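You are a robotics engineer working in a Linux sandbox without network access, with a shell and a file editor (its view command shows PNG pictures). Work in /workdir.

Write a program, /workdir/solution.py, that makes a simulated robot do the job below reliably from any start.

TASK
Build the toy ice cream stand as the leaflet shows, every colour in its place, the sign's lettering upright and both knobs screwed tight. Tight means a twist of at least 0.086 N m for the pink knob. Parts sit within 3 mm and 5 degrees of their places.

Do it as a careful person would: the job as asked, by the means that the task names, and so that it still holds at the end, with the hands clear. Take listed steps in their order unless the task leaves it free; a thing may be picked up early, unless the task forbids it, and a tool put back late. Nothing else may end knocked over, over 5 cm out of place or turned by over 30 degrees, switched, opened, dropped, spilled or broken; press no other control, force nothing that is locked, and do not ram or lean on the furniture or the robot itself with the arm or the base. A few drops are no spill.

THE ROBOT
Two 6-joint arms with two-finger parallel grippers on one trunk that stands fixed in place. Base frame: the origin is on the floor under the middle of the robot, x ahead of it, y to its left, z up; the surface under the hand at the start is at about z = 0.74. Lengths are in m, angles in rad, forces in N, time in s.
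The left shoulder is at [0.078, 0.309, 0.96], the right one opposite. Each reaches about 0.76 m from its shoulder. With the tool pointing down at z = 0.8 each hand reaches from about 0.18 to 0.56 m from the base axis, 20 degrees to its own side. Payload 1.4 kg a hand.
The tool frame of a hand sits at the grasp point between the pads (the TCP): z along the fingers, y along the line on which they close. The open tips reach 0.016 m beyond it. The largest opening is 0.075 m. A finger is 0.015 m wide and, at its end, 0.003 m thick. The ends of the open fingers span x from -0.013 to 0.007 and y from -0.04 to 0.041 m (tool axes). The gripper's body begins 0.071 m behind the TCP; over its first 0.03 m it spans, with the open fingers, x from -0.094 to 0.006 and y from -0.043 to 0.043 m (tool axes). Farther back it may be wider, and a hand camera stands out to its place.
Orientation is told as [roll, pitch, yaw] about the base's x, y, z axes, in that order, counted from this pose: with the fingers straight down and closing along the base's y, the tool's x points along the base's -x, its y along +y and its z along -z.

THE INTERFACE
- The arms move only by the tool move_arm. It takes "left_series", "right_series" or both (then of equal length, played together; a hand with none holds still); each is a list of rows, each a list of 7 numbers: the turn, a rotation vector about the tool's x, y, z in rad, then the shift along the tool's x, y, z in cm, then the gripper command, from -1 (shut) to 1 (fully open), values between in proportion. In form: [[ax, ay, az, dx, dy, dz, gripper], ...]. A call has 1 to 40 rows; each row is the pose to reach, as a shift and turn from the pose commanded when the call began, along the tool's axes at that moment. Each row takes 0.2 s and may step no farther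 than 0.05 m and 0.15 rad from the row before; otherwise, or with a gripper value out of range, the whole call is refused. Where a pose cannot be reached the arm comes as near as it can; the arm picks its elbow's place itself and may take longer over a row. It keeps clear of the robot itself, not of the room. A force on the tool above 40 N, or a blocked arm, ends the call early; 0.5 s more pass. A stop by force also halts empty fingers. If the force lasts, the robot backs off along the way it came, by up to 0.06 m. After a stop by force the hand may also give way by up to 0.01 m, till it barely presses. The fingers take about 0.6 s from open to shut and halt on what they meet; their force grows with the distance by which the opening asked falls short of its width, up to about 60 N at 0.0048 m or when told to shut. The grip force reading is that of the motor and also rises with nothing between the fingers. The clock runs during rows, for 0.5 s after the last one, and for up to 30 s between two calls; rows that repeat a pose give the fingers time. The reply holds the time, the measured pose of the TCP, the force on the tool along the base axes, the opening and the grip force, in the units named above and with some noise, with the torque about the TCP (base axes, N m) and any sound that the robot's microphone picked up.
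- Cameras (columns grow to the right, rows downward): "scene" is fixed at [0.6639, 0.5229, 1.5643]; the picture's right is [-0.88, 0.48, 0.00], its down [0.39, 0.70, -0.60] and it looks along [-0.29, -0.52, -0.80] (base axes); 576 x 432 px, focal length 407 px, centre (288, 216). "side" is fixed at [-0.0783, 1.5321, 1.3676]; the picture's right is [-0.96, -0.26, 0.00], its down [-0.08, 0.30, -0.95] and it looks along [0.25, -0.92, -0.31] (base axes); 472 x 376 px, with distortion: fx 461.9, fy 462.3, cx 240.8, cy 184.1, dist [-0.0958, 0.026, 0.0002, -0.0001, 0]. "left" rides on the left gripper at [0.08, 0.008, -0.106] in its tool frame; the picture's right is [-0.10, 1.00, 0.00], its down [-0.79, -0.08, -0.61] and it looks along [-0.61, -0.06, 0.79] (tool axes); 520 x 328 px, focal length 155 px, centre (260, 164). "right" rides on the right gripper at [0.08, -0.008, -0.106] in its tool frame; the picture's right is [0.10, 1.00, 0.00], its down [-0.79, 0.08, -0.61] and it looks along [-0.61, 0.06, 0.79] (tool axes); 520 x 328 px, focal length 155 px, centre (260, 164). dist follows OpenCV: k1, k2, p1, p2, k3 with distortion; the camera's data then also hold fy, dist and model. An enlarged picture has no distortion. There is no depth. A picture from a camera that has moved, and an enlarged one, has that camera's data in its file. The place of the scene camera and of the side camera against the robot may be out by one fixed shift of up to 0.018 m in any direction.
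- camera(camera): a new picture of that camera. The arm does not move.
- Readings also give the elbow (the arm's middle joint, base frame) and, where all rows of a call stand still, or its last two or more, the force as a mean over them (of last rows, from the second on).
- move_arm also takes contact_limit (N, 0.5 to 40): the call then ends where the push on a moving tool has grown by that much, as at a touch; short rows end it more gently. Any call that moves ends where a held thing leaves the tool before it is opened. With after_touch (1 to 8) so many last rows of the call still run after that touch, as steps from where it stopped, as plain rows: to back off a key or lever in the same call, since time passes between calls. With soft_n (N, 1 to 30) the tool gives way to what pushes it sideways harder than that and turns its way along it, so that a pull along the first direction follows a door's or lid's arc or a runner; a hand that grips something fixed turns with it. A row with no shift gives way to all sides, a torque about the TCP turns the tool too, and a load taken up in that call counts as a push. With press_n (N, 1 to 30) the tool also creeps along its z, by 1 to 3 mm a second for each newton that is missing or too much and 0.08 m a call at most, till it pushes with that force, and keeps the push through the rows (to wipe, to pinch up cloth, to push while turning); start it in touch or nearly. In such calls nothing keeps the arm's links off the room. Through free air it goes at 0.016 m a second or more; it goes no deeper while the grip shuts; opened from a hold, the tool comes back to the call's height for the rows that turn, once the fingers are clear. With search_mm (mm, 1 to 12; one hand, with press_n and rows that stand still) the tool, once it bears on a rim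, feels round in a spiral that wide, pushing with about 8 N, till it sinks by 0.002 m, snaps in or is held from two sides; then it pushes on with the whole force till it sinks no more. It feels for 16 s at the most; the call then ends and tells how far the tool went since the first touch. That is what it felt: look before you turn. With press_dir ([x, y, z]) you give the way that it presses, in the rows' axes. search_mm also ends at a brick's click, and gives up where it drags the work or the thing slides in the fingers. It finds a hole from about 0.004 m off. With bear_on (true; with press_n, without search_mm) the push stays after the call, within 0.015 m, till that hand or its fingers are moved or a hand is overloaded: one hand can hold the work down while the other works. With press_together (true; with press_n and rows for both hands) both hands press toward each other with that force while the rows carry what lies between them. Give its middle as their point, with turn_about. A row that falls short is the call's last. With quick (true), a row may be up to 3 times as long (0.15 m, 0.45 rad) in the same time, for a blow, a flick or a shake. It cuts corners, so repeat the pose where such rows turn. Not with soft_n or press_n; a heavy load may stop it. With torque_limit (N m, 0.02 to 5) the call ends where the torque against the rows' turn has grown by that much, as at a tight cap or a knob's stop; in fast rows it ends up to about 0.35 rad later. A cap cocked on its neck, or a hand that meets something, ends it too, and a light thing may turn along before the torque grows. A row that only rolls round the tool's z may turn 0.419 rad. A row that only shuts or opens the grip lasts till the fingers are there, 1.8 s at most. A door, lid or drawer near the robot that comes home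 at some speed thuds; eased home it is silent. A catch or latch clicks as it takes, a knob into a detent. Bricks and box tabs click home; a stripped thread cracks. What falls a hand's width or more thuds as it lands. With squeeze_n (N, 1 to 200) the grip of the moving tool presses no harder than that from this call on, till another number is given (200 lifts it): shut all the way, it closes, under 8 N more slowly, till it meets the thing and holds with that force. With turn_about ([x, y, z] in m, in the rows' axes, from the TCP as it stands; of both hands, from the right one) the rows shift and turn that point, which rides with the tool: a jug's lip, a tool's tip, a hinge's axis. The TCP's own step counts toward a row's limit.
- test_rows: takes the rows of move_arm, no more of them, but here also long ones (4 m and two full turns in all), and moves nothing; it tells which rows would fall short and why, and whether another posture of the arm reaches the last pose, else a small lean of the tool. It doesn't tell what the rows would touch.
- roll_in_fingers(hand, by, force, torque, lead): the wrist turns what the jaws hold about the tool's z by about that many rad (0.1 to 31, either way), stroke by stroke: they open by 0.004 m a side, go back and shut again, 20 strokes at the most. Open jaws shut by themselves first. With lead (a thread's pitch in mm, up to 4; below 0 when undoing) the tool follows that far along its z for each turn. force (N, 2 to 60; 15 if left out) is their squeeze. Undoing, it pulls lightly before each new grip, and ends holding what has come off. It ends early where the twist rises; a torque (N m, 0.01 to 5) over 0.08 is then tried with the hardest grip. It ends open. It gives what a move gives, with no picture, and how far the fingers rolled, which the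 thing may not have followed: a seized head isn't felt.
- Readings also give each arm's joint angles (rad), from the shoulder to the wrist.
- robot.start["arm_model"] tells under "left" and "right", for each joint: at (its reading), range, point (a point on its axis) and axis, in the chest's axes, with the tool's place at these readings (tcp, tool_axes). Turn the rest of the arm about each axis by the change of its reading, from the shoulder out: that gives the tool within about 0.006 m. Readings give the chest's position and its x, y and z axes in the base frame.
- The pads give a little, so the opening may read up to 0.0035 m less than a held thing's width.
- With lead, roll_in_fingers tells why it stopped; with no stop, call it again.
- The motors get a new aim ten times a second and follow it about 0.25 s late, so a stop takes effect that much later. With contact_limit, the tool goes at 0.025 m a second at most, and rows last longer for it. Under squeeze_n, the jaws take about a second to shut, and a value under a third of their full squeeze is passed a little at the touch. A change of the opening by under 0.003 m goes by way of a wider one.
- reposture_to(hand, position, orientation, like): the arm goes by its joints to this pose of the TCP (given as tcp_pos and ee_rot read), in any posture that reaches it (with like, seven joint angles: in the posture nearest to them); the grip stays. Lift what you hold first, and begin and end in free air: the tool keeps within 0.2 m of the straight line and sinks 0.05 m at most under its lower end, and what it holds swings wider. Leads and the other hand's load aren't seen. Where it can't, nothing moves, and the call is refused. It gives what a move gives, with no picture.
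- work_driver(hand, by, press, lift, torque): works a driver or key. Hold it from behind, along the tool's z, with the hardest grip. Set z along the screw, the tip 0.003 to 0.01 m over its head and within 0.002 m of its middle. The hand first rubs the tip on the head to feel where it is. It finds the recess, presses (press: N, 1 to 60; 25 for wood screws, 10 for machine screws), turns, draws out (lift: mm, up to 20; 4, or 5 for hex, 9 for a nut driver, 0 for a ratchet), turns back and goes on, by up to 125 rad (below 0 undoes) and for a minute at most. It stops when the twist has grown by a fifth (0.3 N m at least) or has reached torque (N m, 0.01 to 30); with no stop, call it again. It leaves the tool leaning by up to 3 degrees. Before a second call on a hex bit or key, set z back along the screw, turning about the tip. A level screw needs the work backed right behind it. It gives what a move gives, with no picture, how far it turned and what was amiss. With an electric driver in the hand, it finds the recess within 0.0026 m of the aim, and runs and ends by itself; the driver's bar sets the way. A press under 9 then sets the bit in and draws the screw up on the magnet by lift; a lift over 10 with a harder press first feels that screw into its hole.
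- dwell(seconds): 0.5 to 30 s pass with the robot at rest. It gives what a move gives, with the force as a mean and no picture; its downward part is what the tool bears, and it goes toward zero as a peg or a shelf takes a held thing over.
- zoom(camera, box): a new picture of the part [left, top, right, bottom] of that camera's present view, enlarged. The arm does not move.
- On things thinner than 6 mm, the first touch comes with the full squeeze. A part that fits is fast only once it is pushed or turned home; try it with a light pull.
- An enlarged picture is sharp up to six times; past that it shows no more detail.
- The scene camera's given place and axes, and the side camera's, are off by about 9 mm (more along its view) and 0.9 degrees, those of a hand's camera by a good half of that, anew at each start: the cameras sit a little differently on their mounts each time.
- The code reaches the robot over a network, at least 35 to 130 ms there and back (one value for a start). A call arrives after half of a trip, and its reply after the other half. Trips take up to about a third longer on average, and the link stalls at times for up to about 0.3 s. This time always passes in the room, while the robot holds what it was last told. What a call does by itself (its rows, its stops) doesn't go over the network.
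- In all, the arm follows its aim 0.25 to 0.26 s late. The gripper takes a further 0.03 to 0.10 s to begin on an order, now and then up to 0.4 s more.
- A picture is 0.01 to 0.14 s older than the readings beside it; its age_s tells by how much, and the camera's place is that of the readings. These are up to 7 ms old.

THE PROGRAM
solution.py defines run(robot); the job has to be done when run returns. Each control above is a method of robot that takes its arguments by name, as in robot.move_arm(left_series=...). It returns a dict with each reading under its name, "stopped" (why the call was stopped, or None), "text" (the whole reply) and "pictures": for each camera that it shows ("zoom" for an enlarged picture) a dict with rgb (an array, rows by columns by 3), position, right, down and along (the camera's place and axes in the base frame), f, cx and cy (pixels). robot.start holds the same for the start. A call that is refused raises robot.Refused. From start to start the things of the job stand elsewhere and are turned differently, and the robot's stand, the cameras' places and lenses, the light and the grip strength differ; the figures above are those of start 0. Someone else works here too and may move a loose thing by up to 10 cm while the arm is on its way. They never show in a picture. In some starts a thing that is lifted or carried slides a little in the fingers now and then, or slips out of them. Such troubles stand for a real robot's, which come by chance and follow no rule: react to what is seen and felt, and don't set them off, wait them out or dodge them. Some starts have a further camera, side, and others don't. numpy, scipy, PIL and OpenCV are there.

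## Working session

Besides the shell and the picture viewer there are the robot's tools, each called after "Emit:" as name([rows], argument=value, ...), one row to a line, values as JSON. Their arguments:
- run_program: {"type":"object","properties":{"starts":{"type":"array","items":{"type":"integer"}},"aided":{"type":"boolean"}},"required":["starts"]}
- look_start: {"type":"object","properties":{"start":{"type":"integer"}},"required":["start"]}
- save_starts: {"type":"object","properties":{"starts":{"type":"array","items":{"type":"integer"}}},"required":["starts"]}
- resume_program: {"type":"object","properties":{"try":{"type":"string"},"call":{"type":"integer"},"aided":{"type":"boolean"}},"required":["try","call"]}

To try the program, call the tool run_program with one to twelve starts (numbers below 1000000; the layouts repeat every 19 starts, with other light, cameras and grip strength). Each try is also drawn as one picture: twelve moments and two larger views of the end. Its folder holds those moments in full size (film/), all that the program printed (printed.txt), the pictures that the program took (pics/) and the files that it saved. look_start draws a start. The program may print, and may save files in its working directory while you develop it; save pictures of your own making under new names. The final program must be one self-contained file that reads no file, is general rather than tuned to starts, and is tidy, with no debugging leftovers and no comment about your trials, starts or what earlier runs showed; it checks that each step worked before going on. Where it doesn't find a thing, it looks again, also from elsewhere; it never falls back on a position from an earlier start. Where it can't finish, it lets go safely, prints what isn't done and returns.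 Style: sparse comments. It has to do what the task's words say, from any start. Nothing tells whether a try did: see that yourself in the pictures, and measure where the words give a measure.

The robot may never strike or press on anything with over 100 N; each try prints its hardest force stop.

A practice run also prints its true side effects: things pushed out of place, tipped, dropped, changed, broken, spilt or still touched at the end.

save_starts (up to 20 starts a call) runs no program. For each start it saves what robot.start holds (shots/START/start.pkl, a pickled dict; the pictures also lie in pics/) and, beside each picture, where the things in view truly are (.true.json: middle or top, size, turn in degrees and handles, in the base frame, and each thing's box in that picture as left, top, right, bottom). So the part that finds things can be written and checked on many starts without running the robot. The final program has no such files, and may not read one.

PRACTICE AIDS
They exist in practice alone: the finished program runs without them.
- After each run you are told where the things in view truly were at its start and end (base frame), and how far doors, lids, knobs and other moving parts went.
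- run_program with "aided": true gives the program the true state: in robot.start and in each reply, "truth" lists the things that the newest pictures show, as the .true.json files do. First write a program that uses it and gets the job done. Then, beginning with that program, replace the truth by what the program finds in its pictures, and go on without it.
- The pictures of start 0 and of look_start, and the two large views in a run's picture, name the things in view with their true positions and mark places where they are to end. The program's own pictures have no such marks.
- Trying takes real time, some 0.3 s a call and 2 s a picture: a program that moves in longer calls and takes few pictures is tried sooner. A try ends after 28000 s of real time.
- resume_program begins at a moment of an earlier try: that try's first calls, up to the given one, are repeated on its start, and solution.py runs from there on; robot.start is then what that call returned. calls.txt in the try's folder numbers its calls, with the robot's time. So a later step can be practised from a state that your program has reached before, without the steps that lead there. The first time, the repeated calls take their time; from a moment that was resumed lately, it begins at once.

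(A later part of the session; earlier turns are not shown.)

```bash
cd /workdir && wc -l src/*.py && cat build.sh && cat src/a_geo.py src/b_parts.py
```

```text
  143 src/a_geo.py
  168 src/b_parts.py
  227 src/c_view.py
  244 src/d_arm.py
  129 src/e_find.py
  151 src/f_plan.py
  204 src/g_scene.py
  434 src/h_work.py
  105 src/x_dev.py
 1805 total
cd /workdir; cat "$@" > solution.py; python3 -c "import ast;ast.parse(open('solution.py').read())"; date
"""Builds the toy ice cream stand: cones, scoops, toppings, posts, sign and knobs.

Everything is measured by fitting the outlines of the known parts to the pictures. The counter
serves as the target that calibrates both arms and the fixed cameras.
"""
from itertools import islice, repeat

import cv2
import numpy as np
from scipy.sparse.csgraph import dijkstra
from scipy.spatial import ConvexHull
from scipy.spatial.transform import Rotation

TABLE = 0.74
UP = np.array([0.0, 0.0, 1.0])
DOWNWARD = np.diag([-1.0, 1.0, -1.0])
SIDES = ("left", "right")
norm = np.linalg.norm


class Trouble(Exception):
    """A step did not work."""


# ---------------------------------------------------------------- geometry

def mat(v):
    return Rotation.from_rotvec(v).as_matrix()


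def vec(R):
    return Rotation.from_matrix(R).as_rotvec()


def rz(a):
    return mat(np.multiply.outer(a, UP))


def unit(v):
    return v / np.maximum(norm(v, axis=-1, keepdims=True), 1e-12)


def skew(v):
    return np.array([[0, -v[2], v[1]], [v[2], 0, -v[0]], [-v[1], v[0], 0]])


def wrap(a, period=2 * np.pi):
    return (a + period / 2) % period - period / 2


def heading(v):
    return np.arctan2(v[..., 1], v[..., 0])


def tool_axes(yaw, tilt):
    """Fingers pointing down, leaning by tilt toward the direction yaw."""
    return rz(yaw) @ mat(np.multiply.outer(tilt, [0.0, -1.0, 0.0])) @ DOWNWARD


def swing(a, b):
    """The least turn that takes the unit vector a to b."""
    c = np.cross(a, b)
    return mat(unit(c) * np.arctan2(norm(c), a @ b))


def spread(*sd):
    return np.diag(np.square(sd))


class Pose:
    """A place and its axes, or an array of them."""

    def __init__(self, p, R=None):
        self.p = np.array(p, float)
        self.R = np.eye(3) if R is None else R

    def __call__(self, points):
        p = self.p[..., None, :] if np.ndim(points) > 1 else self.p
        return np.asarray(points) @ np.swapaxes(self.R, -1, -2) + p

    def __mul__(self, other):
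        return Pose((self.R @ other.p[..., None])[..., 0] + self.p, self.R @ other.R)

    def __getitem__(self, k):
        return Pose(self.p[k], self.R[k])

    def inv(self):
        back = np.swapaxes(self.R, -1, -2)
        return Pose(-(back @ self.p[..., None])[..., 0], back)

    def shifted(self, d):
        return Pose(self.p + d, self.R)

    def raised(self, dz):
        return self.shifted(dz * UP)

    def twisted(self, x, about=None):
        """Shifted by x[:3] and turned by x[3:] round a point."""
        about = self.p if about is None else about
        turn = mat(x[3:])
        return Pose(about + turn @ (self.p - about) + x[:3], turn @ self.R)

    def minus(self, other):
        return np.r_[self.p - other.p, vec(self.R @ other.R.T)]

    @property
    def yaw(self):
        return heading(self.R[..., 0])

    @property
    def lean(self):
        return np.arccos(np.clip(self.R[..., 2, 2], -1, 1))


def stack(poses):
    return Pose([p.p for p in poses], np.array([p.R for p in poses]))


def between(poses, step, turn):
    """The poses with more put in, so that no step is longer than this."""
    way = [poses[0]]
    for a, b in zip(poses, poses[1:]):
        d = b.minus(a)
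        n = int(np.ceil(max(norm(d[:3]) / step, norm(d[3:]) / turn, 1e-6)))
        way += [a.twisted(d * k / n) for k in range(1, n + 1)]
    return way


class Frame:
    """An uncertain pose that may ride on another. Its covariance is told in its own axes."""

    def __init__(self, local, cov=None, parent=None):
        self.local, self.cov, self.parent = local, cov, parent

    @property
    def pose(self):
        return self.parent.pose * self.local if self.parent else self.local

    def line(self):
        return [self] + (self.parent.line() if self.parent else [])

    def put(self, pose, cov, parent=None):
        self.local, self.cov, self.parent = parent.pose.inv() * pose if parent else pose, cov, parent


# ---------------------------------------------------------------- the parts (sizes in mm)

# hue in degrees, how far it may stray, least and most saturation, least and most brightness
COLOURS = {
    "counter": (40, 8, 0.28, 0.85, 0.45, 1.0),
    "wood": (33, 8, 0.54, 1.0, 0.15, 1.0),
    "peg": (34, 10, 0.35, 1.0, 0.15, 1.0),
    "white": (0, 180, 0.0, 0.25, 0.42, 1.0),
    "paper": (0, 180, 0.0, 0.34, 0.28, 1.0),
    "pink": (-16, 11, 0.33, 0.62, 0.35, 1.0),
    "magenta": (-13, 7, 0.62, 0.92, 0.22, 1.0),
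    "red": (-1, 4, 0.72, 1.0, 0.18, 1.0),
    "orange": (20, 7, 0.70, 1.0, 0.28, 1.0),
    "brown": (15, 7, 0.52, 1.0, 0.06, 0.38),
    "yellow": (50, 7, 0.56, 1.0, 0.28, 1.0),
    "green": (104, 15, 0.35, 0.75, 0.22, 1.0),
    "mint": (138, 22, 0.17, 0.45, 0.15, 1.0),
    "blue": (203, 10, 0.42, 0.85, 0.28, 1.0),
    "purple": (277, 18, 0.40, 0.95, 0.15, 1.0),
    "dark": (0, 180, 0.0, 1.0, 0.0, 0.2),
}


def ring(radius, z=0.0, x=0.0, y=0.0, n=32):
    a = np.arange(n) * 2 * np.pi / n
    return np.c_[x + radius * np.cos(a), y + radius * np.sin(a), np.full(n, z)] / 1000


def oblong(dx, dy, z=0.0, x=0.0, y=0.0):
    return np.array([[x + i * dx, y + j * dy, z] for i, j in ((-1, -1), (1, -1), (1, 1), (-1, 1))]) / 1000


class Piece:
    """A convex lump of one colour; rough is how far its true outline may stray from it."""

    def __init__(self, colour, vertices, turned=False, rough=0.0001):
        self.colour, self.vertices, self.turned, self.rough = colour, vertices, turned, rough
        self.hull = ConvexHull(vertices)
        self.planes = np.unique(self.hull.equations.round(7), axis=0)
        low, high = vertices.min(0), vertices.max(0)
        self.centre, self.half = (low + high) / 2, (high - low) / 2
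        self.radius = norm(vertices - self.centre, axis=1).max()

    def surface(self, count):
        """Points scattered over it, with their normals."""
        rng, corners = np.random.default_rng(0), self.vertices[self.hull.simplices]
        area = norm(np.cross(corners[:, 1] - corners[:, 0], corners[:, 2] - corners[:, 0]), axis=1)
        k = rng.choice(len(area), count, p=area / area.sum())
        return (corners[k] * rng.dirichlet([1, 1, 1], count)[..., None]).sum(1), self.hull.equations[k, :3]

    def crossing(self, eye, points, margin):
        """Where the rays from the eye (0) to the points (1) enter it; infinity where they miss."""
        a = self.planes[:, :3] @ eye + self.planes[:, 3] - margin
        b = points @ self.planes[:, :3].T + self.planes[:, 3] - margin
        t = a / np.where(a == b, 1e-12, a - b)
        enter, leave = np.where(a >= b, t, 0).max(1), np.where(a < b, t, np.inf).min(1)
        return np.where(enter < leave, enter, np.inf)

    def distance(self, points):
        """From the cylinder or box round it."""
        d = abs(points - self.centre)
        if self.turned:
            d = np.stack([np.hypot(d[..., 0], d[..., 1]), d[..., 2]], -1) - self.half[1:]
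        else:
            d = d - self.half
        return norm(np.maximum(d, 0), axis=-1) + np.minimum(d.max(-1), 0)


def lathe(colour, *profile, rough=0.0001):
    return Piece(colour, np.vstack([ring(r, z) for r, z in profile]), True, rough)


def block(colour, dx, dy, low, high, x=0.0, y=0.0, rough=0.0001):
    return Piece(colour, np.vstack([oblong(dx, dy, z, x, y) for z in (low, high)]), False, rough)


class Rim:
    """The border of a flat face, with the face on its left. A chamfer adds a second, sunken loop."""

    def __init__(self, colour, loop, normal=UP, sunken=None):
        self.colour, self.loop, self.normal, self.sunken = colour, loop, np.array(normal), sunken


def hole(colour, loop, sunken):
    return Rim(colour, loop[::-1], UP, sunken[::-1])


def thinned(points, gap, most):
    chosen, distance = [], np.full(len(points), np.inf)
    while len(chosen) < most and distance.max() > gap:
        chosen.append(points[distance.argmax()])
        distance = np.minimum(distance, norm(points - chosen[-1], axis=1))
    return np.array(chosen)


class Shape:
    """turns: how many ways round its axis look alike (0: any). grips: x, height, width and cost of each."""

    def __init__(self, pieces, rims=(), turns=0, grips=()):
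        self.pieces, self.rims, self.turns, self.grips = pieces, rims, turns, np.array(grips) / 1000
        self.vertices = np.vstack([p.vertices for p in pieces])
        low, high = self.vertices.min(0), self.vertices.max(0)
        self.centre, self.height = (low + high) / 2, high[2]
        self.radius = norm(self.vertices - self.centre, axis=1).max()
        self.skin = thinned(np.vstack([self.vertices] + [p.surface(300)[0] for p in pieces]), 0.012, 120)


def peg(z):
    return lathe("peg", (4.9, z), (4.9, z + 9.3), (3.6, z + 11))


def scoop(colour):
    dome = lathe(colour, (19.5, 5), (21.8, 13), (21.9, 19), (19.4, 25.9), (14.8, 31.6), (10.8, 34))
    return Shape([dome, peg(34), lathe(colour, (19, 0), (23.2, 3.8), (20.5, 5.5), rough=0.001)],
                 grips=[(0, 17, 44, 0), (0, 21, 43, 0.5), (0, 43, 10, 2)])


def label(side):
    loop = oblong(100 * -side, 18, 0, 0, 20)[:, [0, 2, 1]] + [0, 0.011 * side, 0]
    return Rim("magenta", loop, [0, side, 0])


ROUND_HOLES = [(x, -28.5) for x in (-70, 0, 70)]
SQUARE_HOLES = [(x, 44.5) for x in (-118, 118)]
SHAPES = {
    "counter": Shape(
        [block("counter", 140, 68, 0, 36, rough=0.0008)],
        [Rim("counter", oblong(140, 68, 36))]
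        + [hole("counter", ring(18, 36, *h), ring(16.5, 34.5, *h)) for h in ROUND_HOLES]
        + [hole("counter", oblong(11.2, 11.2, 36, *h), oblong(9.7, 9.7, 34.5, *h)) for h in SQUARE_HOLES], turns=1),
    "cone": Shape([lathe("wood", (22, 43), (22, 55), (21, 56)), peg(56),
                   lathe("wood", (15.9, 20), (20.1, 43)), lathe("wood", (15, 0), (15.9, 1.2), (15.9, 20))],
                  grips=[(0, 50, 44, 0), (0, 65, 10, 2)]),
    **{name: scoop(name) for name in ("pink", "yellow", "blue", "brown", "green", "purple")},
    "swirl": Shape([lathe("white", (13, 0), (15.5, 6.5), (14.8, 13), (8.1, 26.6), (1.6, 35.2), rough=0.0007)], grips=[(0, 11, 29, 0), (0, 14, 29, 0.3), (0, 17, 29, 1)]),
    "cherry": Shape([lathe("red", (9.1, 0), (12.9, 4.6), (14, 11.3), (13.6, 17.8), (9, 25), (5, 27))], grips=[(0, 13, 28, 0), (0, 16, 28, 0.3), (0, 19, 28, 1)]),
    "toffee": Shape([lathe("orange", (10.3, 0), (11.3, 1), (11.3, 37), (10.3, 38))], grips=[(0, 22, 23, 0), (0, 30, 23, 0.5)]),
    "knob": Shape([lathe("magenta", (12, 0), (15.4, 3), (15.4, 17.5), (12, 23.5), (3.5, 26.3), rough=0.0004)],
                  grips=[(0, 13, 30.5, 0), (0, 15.5, 30.5, 0.3), (0, 18, 30.5, 1)]),
    "post": Shape([block("mint", 9, 9, 0, 160), lathe("peg", (5, 160), (5, 210), (3.5, 212))], turns=4,
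                  grips=[(0, 140, 18, 0), (0, 115, 18, 0), (0, 90, 18, 0.2)]),
    "sign": Shape([block("white", 135, 11, 0, 40)],
                  [label(1), label(-1)] + [Rim("white", ring(5.9, 40, x)[::-1]) for x, _ in SQUARE_HOLES],
                  turns=2, grips=[(x, z, 22, (x / 60) ** 2 + (z > 24)) for x in range(-120, 121, 30) for z in (22, 30)]),
    "holder": Shape([block("wood", 51, 30, 0, 20, rough=0.001)], turns=2),
    "leaflet": Shape([block("paper", 2, 210, 0, 297, 2, rough=0.001), block(None, 50, 200, 20, 200, 55)], turns=1),
}


class Thing(Frame):
    def __init__(self, kind, pose, cov=None, parent=None):
        super().__init__(pose, cov, parent)
        self.kind, self.shape = kind, SHAPES[kind]

    @property
    def centre(self):
        return self.pose(self.shape.centre)

    def solids(self):
        pose = self.pose
        return [(piece, pose, self) for piece in self.shape.pieces]

    def loosen(self, sideways, height, lean, yaw):
        """Sets its uncertainty, told in the world's axes."""
        axes = np.kron(np.eye(2), self.pose.R)
        self.cov = axes.T @ spread(sideways, sideways, height, lean, lean, yaw) @ axes
```

```bash
cd /workdir && cat src/c_view.py
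```

```text
# ---------------------------------------------------------------- pictures and outlines

def camera_pose(picture):
    axes = np.array([picture["right"], picture["down"], picture["along"]]).T
    return Pose(picture["position"], Rotation.from_matrix(axes).as_matrix())


def to_hsv(rgb):
    return cv2.cvtColor(np.float32(rgb / 255).reshape(-1, 1, 3), cv2.COLOR_RGB2HSV).reshape(rgb.shape)


def likeness(hsv, limits):
    """How well colours fit their limits, from 0 to 1."""
    hue, stray, pale, deep, dark, bright = np.moveaxis(np.asarray(limits, np.float32), -1, 0)
    h, s, v = np.moveaxis(hsv, -1, 0)
    off = np.maximum.reduce([(abs(wrap(h - hue, 360)) - stray) / (2 + 0.3 * stray), (pale - s) / 0.06,
                             (s - deep) / 0.06, (dark - v) / (0.01 + 0.25 * dark), (v - bright) / 0.15])
    return np.exp(-np.maximum(off, 0) ** 2)


def as_deep(outer, inner):
    """Near 0 where the outer colour is clearly paler than the inner one, as the table is beside a cone."""
    return np.clip(1.25 - (inner[..., 1] - outer[..., 1]) / 0.08, 0, 1)


class View:
    """A picture, the frame of its camera, and the robot's solids that may hide things in it."""

    def __init__(self, picture, frame, screens=list):
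        self.rgb, self.frame, self.screens = np.float32(picture["rgb"]), frame, screens
        self.f, self.centre = picture["f"], np.array([picture["cx"], picture["cy"]]) - 0.5
        self.size = np.array(self.rgb.shape[1::-1])
        self.soft = cv2.GaussianBlur(self.rgb, (0, 0), 0.7)

    def frozen(self):
        """Keeps it true after the arms have moved on."""
        self.frame, self.screens = Frame(self.frame.pose), self.screens().copy
        return self

    def pixels(self, points):
        pose = self.frame.pose
        q = (np.asarray(points) - pose.p) @ pose.R
        return self.f * q[..., :2] / np.maximum(q[..., 2:], 1e-3) + self.centre

    def rays(self, pixels):
        u = (np.asarray(pixels, float) - self.centre) / self.f
        return np.concatenate([u, np.ones(u.shape[:-1] + (1,))], -1) @ self.frame.pose.R.T

    def at_height(self, pixels, z):
        d, eye = self.rays(pixels), self.frame.pose.p
        return eye + d * ((z - eye[2]) / np.minimum(d[..., 2:], -1e-3))

    def scale(self, points):
        """Pixels to the metre at these points."""
        pose = self.frame.pose
        return self.f / np.maximum((points - pose.p) @ pose.R[:, 2], 1e-3)

    def inside(self, pixels, margin=0):
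        return ((pixels >= margin) & (pixels <= self.size - 1 - margin)).all(-1)

    def sample(self, pixels, image=None):
        image, u = self.soft if image is None else image, np.float32(pixels).reshape(len(pixels), -1, 2)
        found = cv2.remap(image, u, None, cv2.INTER_LINEAR, borderMode=cv2.BORDER_REPLICATE)
        return found.reshape(pixels.shape[:-1] + image.shape[2:])

    def hidden(self, points, solids, owner=None, colours=None):
        """Which points lie behind a solid or, given their colours, in front of one of the same colour."""
        eye, covered = self.frame.pose.p, np.zeros(len(points), bool)
        rays = unit(points - eye)
        for piece, pose, whose in solids:
            near = ~covered & (norm(np.cross(pose(piece.centre) - eye, rays), axis=1) < piece.radius + 0.01)
            if near.any():
                back = pose.inv()
                t = piece.crossing(back(eye), back(points[near]), -0.0002 if whose is owner else 3 * piece.rough)
                covered[near] = t < (0.999 if colours is None else np.where(colours[near] == piece.colour, 1.5, 0.999))
        return covered


def along(view, loop, gap):
    """Evenly spaced points on a loop: the side that each lies on, and how far along it."""
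    u = view.pixels(loop)
    length = np.minimum(norm(np.roll(u, -1, 0) - u, axis=1), 1500)
    ends = np.r_[0, np.cumsum(length)]
    n = int(np.clip(ends[-1] / gap, 6, 140))
    return np.interp((np.arange(n) + 0.5) / n * ends[-1], ends, np.arange(len(ends)))


def on_loop(view, loop, marks):
    """The points at these marks, and the picture's normals to the right of the loop."""
    k = marks.astype(int) % len(loop)
    side = np.roll(loop, -1, 0)[k] - loop[k]
    points = loop[k] + side * (marks % 1)[:, None]
    t = unit(view.pixels(points + 1e-3 * side) - view.pixels(points))
    return points, np.c_[-t[:, 1], t[:, 0]]


class Outline:
    """The edge points of a thing that a view should show, with normals that point out of its colour."""

    def __init__(self, view, thing, solids=(), gap=5.0, whole=False):
        pose, eye, parts = thing.pose, view.frame.pose.p, []
        for piece in (piece for piece in thing.shape.pieces if piece.colour):
            vertices = pose(piece.vertices)
            loop = vertices[cv2.convexHull(np.float32(view.pixels(vertices)), clockwise=True, returnPoints=False)[:, 0]]
            points, normals = on_loop(view, loop, along(view, loop, gap))
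            own = [solid for solid in thing.solids() if solid[0] is not piece]
            shown = ~view.hidden(points, own, thing, np.full(len(points), piece.colour))
            parts.append((points[shown], normals[shown], piece.colour, piece.rough, False))
        for rim in thing.shape.rims:
            loop = pose(rim.loop)
            if unit(eye - loop[0]) @ pose.R @ rim.normal > 0.15:
                marks = along(view, loop, gap)
                points, normals = on_loop(view, loop, marks)
                if rim.sunken is not None:
                    deeper = on_loop(view, pose(rim.sunken), marks)[0]
                    seen = ((view.pixels(deeper) - view.pixels(points)) * normals).sum(1) > 0
                    points[seen] = deeper[seen]
                parts.append((points, normals, rim.colour, 0.0001, True))
        points, normals = (np.vstack([part[k] for part in parts]) for k in (0, 1))
        colours, rough, rims = (np.concatenate([np.full(len(part[0]), part[k]) for part in parts]) for k in (2, 3, 4))
        keep = (whole | view.inside(view.pixels(points), 4)) & (view.scale(points) < view.f / 0.02)
        others = [solid for solid in [*solids, *view.screens()] if solid[2] is not thing and not whole]
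        keep[keep] = ~view.hidden(points[keep], others, thing, colours[keep])
        self.view, self.thing, self.share = view, thing, keep.mean()
        self.points, self.normals, self.rough, self.rims = points[keep], normals[keep], rough[keep], rims[keep]
        self.limits = np.array([COLOURS[c] for c in colours[keep]]).reshape(-1, 6)
        self.pixels, self.scale = view.pixels(self.points), view.scale(self.points)

    def slopes(self, frame):
        """How far each point moves along its normal as a frame that carries it shifts and turns."""
        camera, pose = self.view.frame.pose, frame.pose
        lean = ((self.pixels - self.view.centre) * self.normals).sum(1) / self.view.f
        g = (np.c_[self.normals, -lean] * self.scale[:, None]) @ camera.R.T
        return np.c_[g @ pose.R, np.cross(self.points - pose.p, g) @ pose.R]

    def trace(self, reach, choices=5):
        """The likeliest edges within reach of each point, as offsets along its normal and their merits."""
        s = np.arange(-np.ceil(reach.max()) - 5, np.ceil(reach.max()) + 5.1, 0.7)
        line = self.pixels[:, None] + s[None, :, None] * self.normals[:, None]
        across = np.c_[-self.normals[:, 1], self.normals[:, 0]][:, None]
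        colour = sum(self.view.sample(line + k * across) for k in (-1, 0, 1)) / 3
        change = np.gradient(colour, s, axis=1)
        grey = change.mean(2, keepdims=True)
        strength = np.sqrt(grey[..., 0] ** 2 + 1.5 * ((change - grey) ** 2).sum(2))
        hsv = to_hsv(colour)
        like = likeness(hsv, self.limits[:, None])
        inner = np.maximum(np.roll(like, 3, 1), np.roll(like, 5, 1))
        outer = np.minimum(np.roll(like, -3, 1), np.roll(like, -5, 1)) * as_deep(np.roll(hsv, -4, 1), np.roll(hsv, 4, 1))
        darker = self.rims[:, None] & (grey[..., 0] < 0)
        merit = strength ** 2 / (strength ** 2 + 4 + 30 * hsv[..., 2]) * (0.15 + 0.85 * inner) * (1 - 0.75 * outer * ~darker)
        before, after = np.roll(strength, 1, 1), np.roll(strength, -1, 1)
        merit *= (strength > before) & (strength >= after) & (abs(s) <= reach[:, None]) & self.view.inside(line, 1)
        peak = s + 0.35 * (before - after) / np.minimum(before + after - 2 * strength, -1e-6)
        best = np.argsort(-merit * np.exp(-0.5 * (s / reach[:, None]) ** 2), 1)[:, :choices]
        return np.take_along_axis(peak, best, 1), np.take_along_axis(merit, best, 1)

    def slide(self, offsets, merits, reach, blur):
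        """The shift of the whole outline that puts most of it on edges, and its mean merit there."""
        steps = np.linspace(-reach, reach, 2 * int(np.clip(reach / np.median(blur), 1, 10)) + 1)
        shifts = np.stack(np.meshgrid(steps, steps), -1).reshape(-1, 2)
        k = slice(None, None, 1 + len(offsets) // 120)
        miss = np.float32((offsets[k] - (shifts @ self.normals[k].T)[..., None]) / blur[k, None])
        score = (merits[k] / (1 + miss ** 2)).max(2).mean(1) * (1 - 0.1 * (shifts ** 2).sum(1) / reach ** 2)
        return shifts[score.argmax()], score.max()


def fit(views, things, solids=list, rounds=5, start=None, search=1.0):
    """Refines all uncertain frames of the views and things together, maybe from given starting poses.

    Returns, for each view and thing, the number of edge points looked for and the share that was found.
    """
    frames = []
    for frame in [f for item in [v.frame for v in views] + list(things) for f in item.line()]:
        if frame.cov is not None and frame not in frames:
            frames.append(frame)
    pairs = [(view, thing) for view in views for thing in things]
    n = 6 * len(frames)
    prior = np.diag(np.r_[np.zeros(n), np.full(len(pairs), 1 / 0.3 ** 2)])
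    for k, frame in enumerate(frames):
        prior[6 * k:6 * k + 6, 6 * k:6 * k + 6] = np.linalg.inv(frame.cov)
    origin, x, wide = [f.local for f in frames], np.zeros(len(prior)), np.linalg.inv(prior)
    information, report = prior, {}
    for frame, pose in (start or {}).items():
        k, change = frames.index(frame), frame.local.inv() * pose
        x[6 * k:6 * k + 6], frame.local = np.r_[change.p, vec(change.R)], pose
    for turn in range(rounds):
        around, rows, report = solids(), [], {pair: (0, 0.0) for pair in pairs}
        for k, (view, thing) in enumerate(pairs):
            outline = Outline(view, thing, around)
            if len(outline.points) < 4:
                continue
            J = np.zeros((len(outline.points), len(x)))
            for i, frame in enumerate(frames):
                sign = (frame in thing.line()) - (frame in view.frame.line())
                if sign:
                    J[:, 6 * i:6 * i + 6] = sign * outline.slopes(frame)
            J[:, n + k] = 1
            noise = np.hypot(0.45, outline.rough * outline.scale)
            doubt = np.sqrt(((J @ wide) * J).sum(1)) * (search * 0.45 ** turn if turn < rounds - 1 else 0)
            reach, guess = np.minimum(3 * (doubt + noise) + 1.5, 70), np.zeros(len(J))
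            offsets, merits = outline.trace(reach)
            if np.median(doubt) > 2.5:
                doubt = np.minimum(doubt, 25) / 2.5
                guess = outline.normals @ outline.slide(offsets, merits, np.median(reach), noise + doubt / 2)[0]
            rows.append((J, offsets - x[n + k], merits, noise, doubt, guess, np.full(len(J), k)))
        if not rows:
            break
        J, offsets, merits, noise, doubt, guess, owner = (np.concatenate(column) for column in zip(*rows))
        for cool in (1, 0.7, 0.5, 0.35, 0.25, 0.15, 0.1):
            sd = np.hypot(1.5 * noise, doubt * cool)[:, None]
            weights = merits * np.exp(-0.5 * ((offsets - guess[:, None]) / sd) ** 2)
            total = weights.sum(1) + 1e-9
            trust = total / (total + 0.12)
            w = trust / (4 * noise ** 2 + (doubt * cool) ** 2)
            information = prior + J.T @ (J * w[:, None])
            step = np.linalg.solve(information, J.T @ (w * (weights * offsets).sum(1) / total) - prior @ x)
            guess = J @ step
        x = x + step
        for k, frame in enumerate(frames):
            frame.local = origin[k] * Pose(x[6 * k:6 * k + 3], mat(x[6 * k + 3:6 * k + 6]))
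        report.update({pairs[k]: ((owner == k).sum(), (trust[owner == k] > 0.5).mean()) for k in set(owner)})
    cov = np.linalg.inv(information)
    for k, frame in enumerate(frames):
        frame.cov = cov[6 * k:6 * k + 6, 6 * k:6 * k + 6]
    return report
```

```bash
cd /workdir && cat src/d_arm.py src/e_find.py
```

```text
# ---------------------------------------------------------------- arms

class Chain:
    """Nominal kinematics of one arm."""
    OFFSET, UPPER, FORE, LINK, HAND = 0.02, 0.264, (-0.06, 0.245), 0.074, np.array([0.044, 0.0, 0.1662])
    JOINTS = [0, 1, 3, 4, 5, 6]

    def __init__(self, model, chest):
        self.range = np.array(model["range"])[self.JOINTS]
        self.base = np.array([*model["point"][0][:2], 0.0]) + chest
        self.sign = np.sign(model["axis"][0][2])

    def solve(self, p, R):
        """Joint angles, the margin to the limits, and the places of elbow, forearm end and wrist."""
        wrist = p - R @ self.HAND
        w = wrist - self.base
        azimuth = heading(w)
        out = np.stack([np.cos(azimuth), np.sin(azimuth), 0 * azimuth], -1)
        x, z = R[..., 0], R[..., 2]
        pitch = np.arctan2((z * out).sum(-1), z[..., 2]) % (2 * np.pi)
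        q5 = np.arccos(np.clip(self.sign * (z * np.cross(UP, out)).sum(-1), -1, 1))
        sin, cos = np.sin(pitch)[..., None], np.cos(pitch)[..., None]
        e = out * cos - UP * sin
        q6 = self.sign * np.arctan2((np.cross(e, x) * z).sum(-1), (e * x).sum(-1))
        end = wrist - self.LINK * (out * sin + UP * cos)
        r, h = ((end - self.base) * out).sum(-1) - self.OFFSET, end[..., 2] - self.base[2]
        fore = np.hypot(*self.FORE)
        bend = np.arccos(np.clip((r * r + h * h - self.UPPER ** 2 - fore ** 2) / (2 * self.UPPER * fore), -1, 1))
        q2 = np.arctan2(r, h) - np.arctan2(fore * np.sin(bend), self.UPPER + fore * np.cos(bend))
        q3 = bend - np.arctan2(*self.FORE)
        q = np.stack([self.sign * azimuth, q2, q3, pitch - q2 - q3, q5, q6], -1)
        margin = np.minimum(q - self.range[:, 0], self.range[:, 1] - q).min(-1)
        margin = np.minimum(margin, np.minimum(q3 - 0.5, 1.2 - abs(q5 - np.pi / 2)))
        elbow = self.base + out * (self.OFFSET + self.UPPER * np.sin(q2))[..., None] \
            + UP * self.UPPER * np.cos(q2)[..., None]
        return q, margin, (elbow, end, wrist)

    def easy(self, p):
        """The pose at a place that lies farthest from the joints' limits."""
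        R = tool_axes(heading(p - self.base), np.arange(0.15, 1.2, 0.1))
        return Pose(p, R[np.minimum(self.solve(p, R)[1], 0.3).argmax()])

    def links(self, pose):
        """Each joint's point, its link's axes and its own axis."""
        q, _, (elbow, end, wrist) = self.solve(pose.p, pose.R)
        turn = rz(self.sign * q[0])
        R = [np.eye(3), turn] + [turn @ mat([0, a, 0]) for a in np.cumsum(q[1:4])]
        R.append(R[4] @ mat([self.sign * q[4], 0, 0]))
        points = [self.base, self.base + turn[:, 0] * self.OFFSET, elbow, end, wrist, wrist]
        axes = [UP * self.sign] + [turn[:, 1]] * 3 + [R[4][:, 0] * self.sign, pose.R[:, 2] * self.sign]
        return q, list(zip(points, R, axes))


class Bend:
    """Bayesian linear model of how far the hand truly lies from its readings."""
    WAVES, NOISE = 40, np.array([0.0004] * 3 + [0.0013] * 3)

    def __init__(self, chain):
        self.chain = chain
        rng = np.random.default_rng(0)
        self.wave, self.phase = rng.normal(size=(self.WAVES, 6)), rng.uniform(0, 2 * np.pi, self.WAVES)
        n = self.features(Pose(chain.base + [0.3, 0, -0.1], DOWNWARD), 0.0).shape[1]
        self.mean, self.cov = np.zeros(n), np.eye(n)

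    def features(self, pose, play):
        q, links = self.chain.links(pose)
        zero, columns = np.zeros((3, 3)), []
        for i, (point, R, axis) in enumerate(links):
            joint = np.r_[np.cross(axis, pose.p - point), axis][:, None]
            columns += [np.r_[-skew(pose.p - point) @ R, R] * 0.007, np.r_[R, zero] * 0.0015, joint * 0.023]
            if i == 0:
                columns += [joint * play * 0.002, np.r_[np.eye(3), zero] * 0.015]
        waves = np.cos(self.wave @ q + self.phase) * np.sqrt(2 / self.WAVES)
        return np.hstack(columns + [np.r_[pose.R, zero] * 0.006, np.r_[zero, pose.R] * 0.008,
                                    np.kron(np.diag([0.0006] * 3 + [0.004] * 3), waves)])

    def error(self, pose, play):
        return self.features(pose, play) @ self.mean

    def spread(self, pose, play):
        A = self.features(pose, play)
        return A @ self.cov @ A.T + np.diag(self.NOISE ** 2)

    def learn(self, pose, play, pull, information):
        """Takes in a sighting, given as its information and its pull away from the prediction."""
        A = self.features(pose, play)
        gain = self.cov @ A.T @ np.linalg.inv(np.eye(6) + information @ self.spread(pose, play))
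        self.mean = self.mean + gain @ pull
        self.cov = self.cov - gain @ information @ A @ self.cov


# the finger's cross-sections along the tool: z, least and most x, thickness
FINGER = [(16, -9, 4, 3), (-14, -38, 6, 8), (-50, -75, 6, 23), (-70, -94, 6, 28)]


def finger(side, low, high):
    return Piece("dark", np.array([[x, side * y, z] for z, back, front, thick in (low, high)
                                   for x in (back, front) for y in (0, thick)]) / 1000, rough=0.0003)


FINGERS = {side: [finger(side, *pair) for pair in zip(FINGER, FINGER[1:])] for side in (-1, 1)}
HAND = [block("dark", 50, 45, -105, -71, -44, rough=0.002), block("dark", 34, 34, -200, -105, -44, rough=0.001),
        block("dark", 30, 30, -196, -136, -90, rough=0.001)]
LENS = [Piece("dark", np.array([[x, y, z] for x, z in ((89, -98), (104, -117), (85, -132), (70, -113))
                                for y in (-19, 19)]) / 1000, rough=0.001),
        block("dark", 40, 8, -150, -118, 30, rough=0.001)]
LIMBS = [block("dark", 40, 40, -35, 1000 * length + 35, rough=0.002) for length in (0.074, 0.252, 0.264)]
SHAPES["tip-1"], SHAPES["tip1"] = Shape(FINGERS[-1][:1]), Shape(FINGERS[1][:1])


def zoom_box(frame, picture, points, most):
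    """The part of a camera's picture that holds these points."""
    q = frame.pose.inv()(points)
    u = picture["f"] * q[:, :2] / np.maximum(q[:, 2:], 0.01) + [picture["cx"], picture["cy"]]
    size = np.array(picture["rgb"].shape[1::-1], float)
    low, high = np.clip(u.min(0), 0, size), np.clip(u.max(0), 0, size)
    span = size * np.clip(((high - low) / size).max(), 1 / most, 1)
    low = np.clip((low + high - span) / 2, 0, size - span)
    return [int(round(v)) for v in (*low, *(low + span))]


def cube(centre, radius):
    return centre + radius * np.array([[x, y, z] for x in (-1, 1) for y in (-1, 1) for z in (-1, 1)])


class Camera:
    def __init__(self, robot, name, frame=None):
        self.robot, self.name, self.first = robot, name, robot.start["pictures"][name]
        self.frame = frame or Frame(camera_pose(self.first), spread(0.012, 0.012, 0.02, 0.014, 0.014, 0.014))

    def take(self, points, most=6.0):
        box = zoom_box(self.frame, self.first, points, most)
        return self.robot.zoom(camera=self.name, box=box)["pictures"]["zoom"]


class Arm:
    """One arm, moved by where its fingers truly are."""

    def __init__(self, robot, side):
        self.robot, self.side = robot, side
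        start = robot.start
        self.chain = Chain(start["arm_model"][side], np.array(start["chest position"]))
        self.bend = Bend(self.chain)
        self.play, self.azimuth, self.fingers, self.residue = 0.0, None, Pose(np.zeros(3)), np.zeros(6)
        self.hand, self.held = Frame(None), None
        self.opening = start[side + "_width"]
        self.note(start)
        self.command = self.read
        self.mount = self.read.inv() * camera_pose(start["pictures"][side])
        self.camera = Camera(robot, side, Frame(self.mount, None, self.hand))

    def note(self, reply):
        side = self.side
        self.width = reply[side + "_width"]
        self.force, self.torque = np.array(reply[side + "_force"]), np.array(reply[side + "_torque"])  #dbg
        self.set_reading(Pose(reply[side + "_tcp_pos"],
                              Rotation.from_euler("xyz", reply[side + "_ee_rot"]).as_matrix() @ DOWNWARD))

    def set_reading(self, read):
        azimuth = self.chain.solve(read.p, read.R)[0][0]
        if self.azimuth is not None:
            self.play = np.clip(self.play + (azimuth - self.azimuth) / 0.002, -1, 1)
        self.read, self.azimuth, pose = read, azimuth, self.true(read)
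        axes = np.kron(np.eye(2), pose.R)
        self.hand.put(pose, axes.T @ self.bend.spread(read, self.play) @ axes)

    def error(self, read):
        return self.bend.error(read, self.play) + self.residue

    def true(self, read):
        return read.twisted(self.error(read)) * self.fingers

    @property
    def pose(self):
        return self.hand.local

    def reading_for(self, pose):
        goal = read = pose * self.fingers.inv()
        for _ in range(3):
            read = goal.twisted(-self.error(read))
        return read

    def learn(self, lasting=True):
        """Takes in what a fit has found out about the hand, for good or for this place only."""
        axes = np.kron(np.eye(2), self.pose.R)
        after, before = np.linalg.inv(axes @ self.hand.cov @ axes.T), self.bend.spread(self.read, self.play)
        error = (self.pose * self.fingers.inv()).minus(self.read)
        if lasting:
            pull = after @ (error - self.error(self.read)) + (after - np.linalg.inv(before)) @ self.residue
            self.bend.learn(self.read, self.play, pull, after - np.linalg.inv(before))
        self.residue = error - self.bend.error(self.read, self.play)

    def solids(self, own_view=False, pose=None):
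        pose = pose or self.pose
        found = [(piece, pose * Pose([0, side * self.width / 2, 0]), self) for side in (-1, 1) for piece in FINGERS[side]]
        found += [(piece, pose, self) for piece in HAND + ([] if own_view else LENS)]
        elbow, end, wrist = self.chain.solve(pose.p, pose.R)[2]
        joints = [wrist, end, elbow, self.chain.base]
        return found + [(limb, Pose(a, swing(UP, unit(b - a))), self) for limb, a, b in zip(LIMBS, joints, joints[1:])]

    def send(self, reads, **options):
        """Plays poses, given as readings, as the rows of one call."""
        grip = float(np.clip(2 * self.opening / 0.075 - 1, -1, 1))
        steps = [self.command.inv() * r for r in reads]
        rows = [[*map(float, vec(s.R)), *map(float, 100 * s.p), grip] for s in steps]
        reply = self.robot.move_arm(**{self.side + "_series": rows}, **options)
        self.note(reply)
        short = "out of reach" in reply["text"]
        self.command = self.read if short or reply["stopped"] else reads[-1]
        if reply["stopped"] and "torque_limit" in options and "torque" in reply["stopped"]:
            return True
        if short or reply["stopped"]:
            raise Trouble(reply["stopped"] or f"the {self.side} arm fell short")
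        return False

    def follow(self, reads, step=0.035, turn=0.12, rest=0, **options):
        """Returns whether the twist asked for has ended the move."""
        rows = between([self.command, *reads], step, turn)[1:] + [reads[-1]] * rest
        return any(self.send(rows[k:k + 40], **options) for k in range(0, len(rows), 40))

    def move(self, *poses, **options):
        return self.follow([self.reading_for(p) for p in poses], **options)

    def advance(self, *poses, step=0.008):
        """Moves by what is missing to these poses, so that the lag of the soft joints cancels."""
        lag = self.command.minus(self.read)
        self.follow([self.reading_for(p).twisted(lag) for p in poses], step)

    def nudge(self, shift, step=0.012):
        self.follow([self.command.shifted(shift)], step)

    def arrive(self, *poses, **options):
        """Moves through free air, and finds the commanded pose again if a stop has left it uncertain."""
        self.move(*poses, rest=1, **options)
        if norm(self.read.minus(self.command) * [1, 1, 0.5, 0.15, 0.15, 0.15]) > 0.007:
            say("resync", self.read.minus(self.command) * 1000)  #dbg
            self.command = self.read
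            self.move(poses[-1], rest=1)

    def open_to(self, width, **options):
        self.opening = min(width, 0.075)
        self.send([self.command] * 3, **options)


# ---------------------------------------------------------------- finding things

AREA = np.array([[0.14, -0.58], [0.80, 0.58]])


def agreement(view, thing, solids, slack=0.002):
    """How much of a thing the view should show, and how well its edges and colour are borne out."""
    outline = Outline(view, thing, solids, gap=4.0)
    if len(outline.points) < 8 or outline.share < 0.2:
        return 0.0, 0.0
    scale = np.median(outline.scale)
    blur = 1.0 + (outline.rough + 0.0003) * outline.scale
    shift, edges = outline.slide(*outline.trace(2 * blur + slack * outline.scale), slack * scale, blur)
    depth = np.clip(np.array([0.002, 0.004, 0.007]) * scale, 1.5, None)[:, None]
    within = (outline.pixels + shift)[:, None] - outline.normals[:, None] * depth
    colour = likeness(to_hsv(view.sample(within)), outline.limits[:, None]).mean()
    return outline.share * min(1.0, len(outline.points) / 50), edges * (0.25 + 0.75 * colour)


def belief(views, thing, solids):
    """The weight of the evidence on a thing, and how well it bears the thing out."""
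    weight, score = np.array([(0, 0)] + [agreement(view, thing, solids) for view in views]).T
    return weight.sum(), weight @ score / max(weight.sum(), 1e-6)


def clearest(albums, thing):
    """From each album, which is a whole picture and its enlargements, the view that shows a thing best."""
    points = thing.pose(thing.shape.skin)

    def merit(view):
        return view.inside(view.pixels(points)).mean() ** 3 * view.f

    return [view for view in (max(album, key=merit) for album in albums) if merit(view)]


def stances(kind, fallen=False):
    """The ways in which a thing may rest on the table."""
    shape = SHAPES[kind]
    if kind == "leaflet":
        return [Pose([0, 0, TABLE + 0.006], rz(yaw) @ mat([0, 0.527, 0])) for yaw in np.arange(-8, 9) * 0.08]
    if not fallen:
        step = 0.8 if kind == "post" else 0.1
        yaws = np.arange(0, 2 * np.pi / shape.turns, step) if shape.turns else [0.0]
        return [Pose([0, 0, TABLE + 0.005 * (kind == "post")], rz(yaw)) for yaw in yaws]
    if shape.turns:
        turns = [rz(yaw) @ mat([np.pi / 2, 0, 0]) for yaw in np.arange(0, 2 * np.pi, 0.1)]
    else:
        turns = [rz(yaw) @ mat([0, lean, 0]) for yaw in np.arange(12) * np.pi / 6 for lean in (1.3, 1.6, 2.0, 2.5)]
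        turns.append(mat([0, np.pi, 0]))
    return [Pose([0, 0, TABLE - (shape.vertices @ R[2]).min()], R) for R in turns]


def borders(view, thing, shifts):
    """How well the colours on both sides of a thing's outline fit it, for each shift of the thing."""
    outline = Outline(view, thing, gap=2.0, whole=True)
    k = np.linspace(0, len(outline.points) - 1, 28).astype(int)
    u = view.pixels(outline.points[k] + shifts[:, None])
    step = outline.normals[k] * np.clip(0.005 * outline.scale[k], 1.8, None)[:, None]
    inner, outer = to_hsv(view.sample(u - step)), to_hsv(view.sample(u + step))
    limits = outline.limits[k]
    return (likeness(inner, limits) * (1 - likeness(outer, limits) * as_deep(outer, inner)) * view.inside(u)).mean(1)


def sightings(views, kind, poses, solids):
    """The places at which the colours of the views suggest a thing of this kind, the likeliest first."""
    shape = SHAPES[kind]
    main = shape.pieces[0]
    axis = np.diag(main.half)[main.half.argmax()] * 0.7 * (main.half.max() > 0.05)
    grid = np.stack(np.meshgrid(*[np.arange(*span, 0.006) for span in AREA.T], [0.0]), -1)
    grid = (grid[::2, 64::2] if kind == "leaflet" else grid).reshape(-1, 3)
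    patches = np.round(grid[:, :2] / (0.15 + shape.radius)) @ [1, 100]
    total, seen = np.zeros((2, len(poses), len(grid)))
    poses = [pose.shifted(-pose.R @ main.centre * [1, 1, 0]) for pose in poses]
    for view in views:
        like = cv2.blur(np.float32(likeness(to_hsv(view.soft), COLOURS[main.colour])), (3, 3))
        like = cv2.dilate(like, np.ones((5, 5))) > 0.5
        for k, pose in enumerate(poses):
            shown = view.inside(view.pixels(grid + pose(main.centre)))
            seen[k] += shown
            for point in pose(main.centre + np.outer([0, 1, -1], axis)):
                u = np.clip(view.pixels(grid[shown] + point), 0, view.size - 1)
                shown[shown] = like[tuple(np.int32(u.T[::-1]))]
            for patch in np.unique(patches[shown]):
                cells = np.flatnonzero(shown & (patches == patch))
                middle = grid[cells].mean(0)
                total[k, cells] += borders(view, Thing(kind, pose.shifted(middle)), grid[cells] - middle)
    score, chosen = total / (seen + 1), []
    for k, cell in zip(*np.unravel_index(np.argsort(-score, None)[:3000], score.shape)):
        thing = Thing(kind, poses[k].shifted(grid[cell]))
        if score[k, cell] > 0.02 and not any(alike(shape, thing.pose, other) for other in chosen):
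            chosen.append(thing.pose)
            if not overlaps(thing, solids):
                yield thing


def alike(shape, a, b):
    """Whether two poses put a shape's two ends at about the same places."""
    ends = shape.centre + np.array([[-1], [1]]) * (np.eye(3)[0] if shape.turns in (1, 2) else UP) * shape.radius / 2
    return norm(a(ends) - b(ends), axis=1).max() < 0.016


def overlaps(thing, solids):
    points = thing.pose(np.vstack([thing.shape.skin, thing.shape.centre]))
    return any(piece.distance(pose.inv()(points)).min() < -0.006
               for piece, pose, owner in solids if (thing.kind, owner.kind) != ("post", "holder"))


def refit(views, thing, solids, fallen=False):
    """Fits a thing that rests on the table to the views, and returns how well they bear it out."""
    large, post = thing.shape.radius > 0.1, thing.kind == "post"
    thing.loosen(0.01 if large and not post else 0.004, 0.003 if fallen or post else 0.0005,
                 0.15 if fallen else 0.02 if post else 0.002, 0.5 if post else 0.2 if fallen else 0.05)
    fit(views, [thing], lambda: solids, rounds=4)
    weight, score = belief(views, thing, solids)
    return score * weight / (weight + 0.3) * (not overlaps(thing, solids))


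def find(albums, kind, solids, fallen=False, doubted=()):
    """The likeliest thing of a kind that the pictures show, and its score."""
    best = (0.0, None)
    for thing in islice(sightings([album[0] for album in albums], kind, stances(kind, fallen), solids), 6 + 6 * fallen):
        score = refit(clearest(albums, thing), thing, solids, fallen)
        score *= 0.7 ** sum(other.kind == kind and alike(thing.shape, thing.pose, other.pose) for other in doubted)
        best = max(best, (score, thing), key=lambda found: found[0])
        if best[0] > 0.45:
            break
    return best
```

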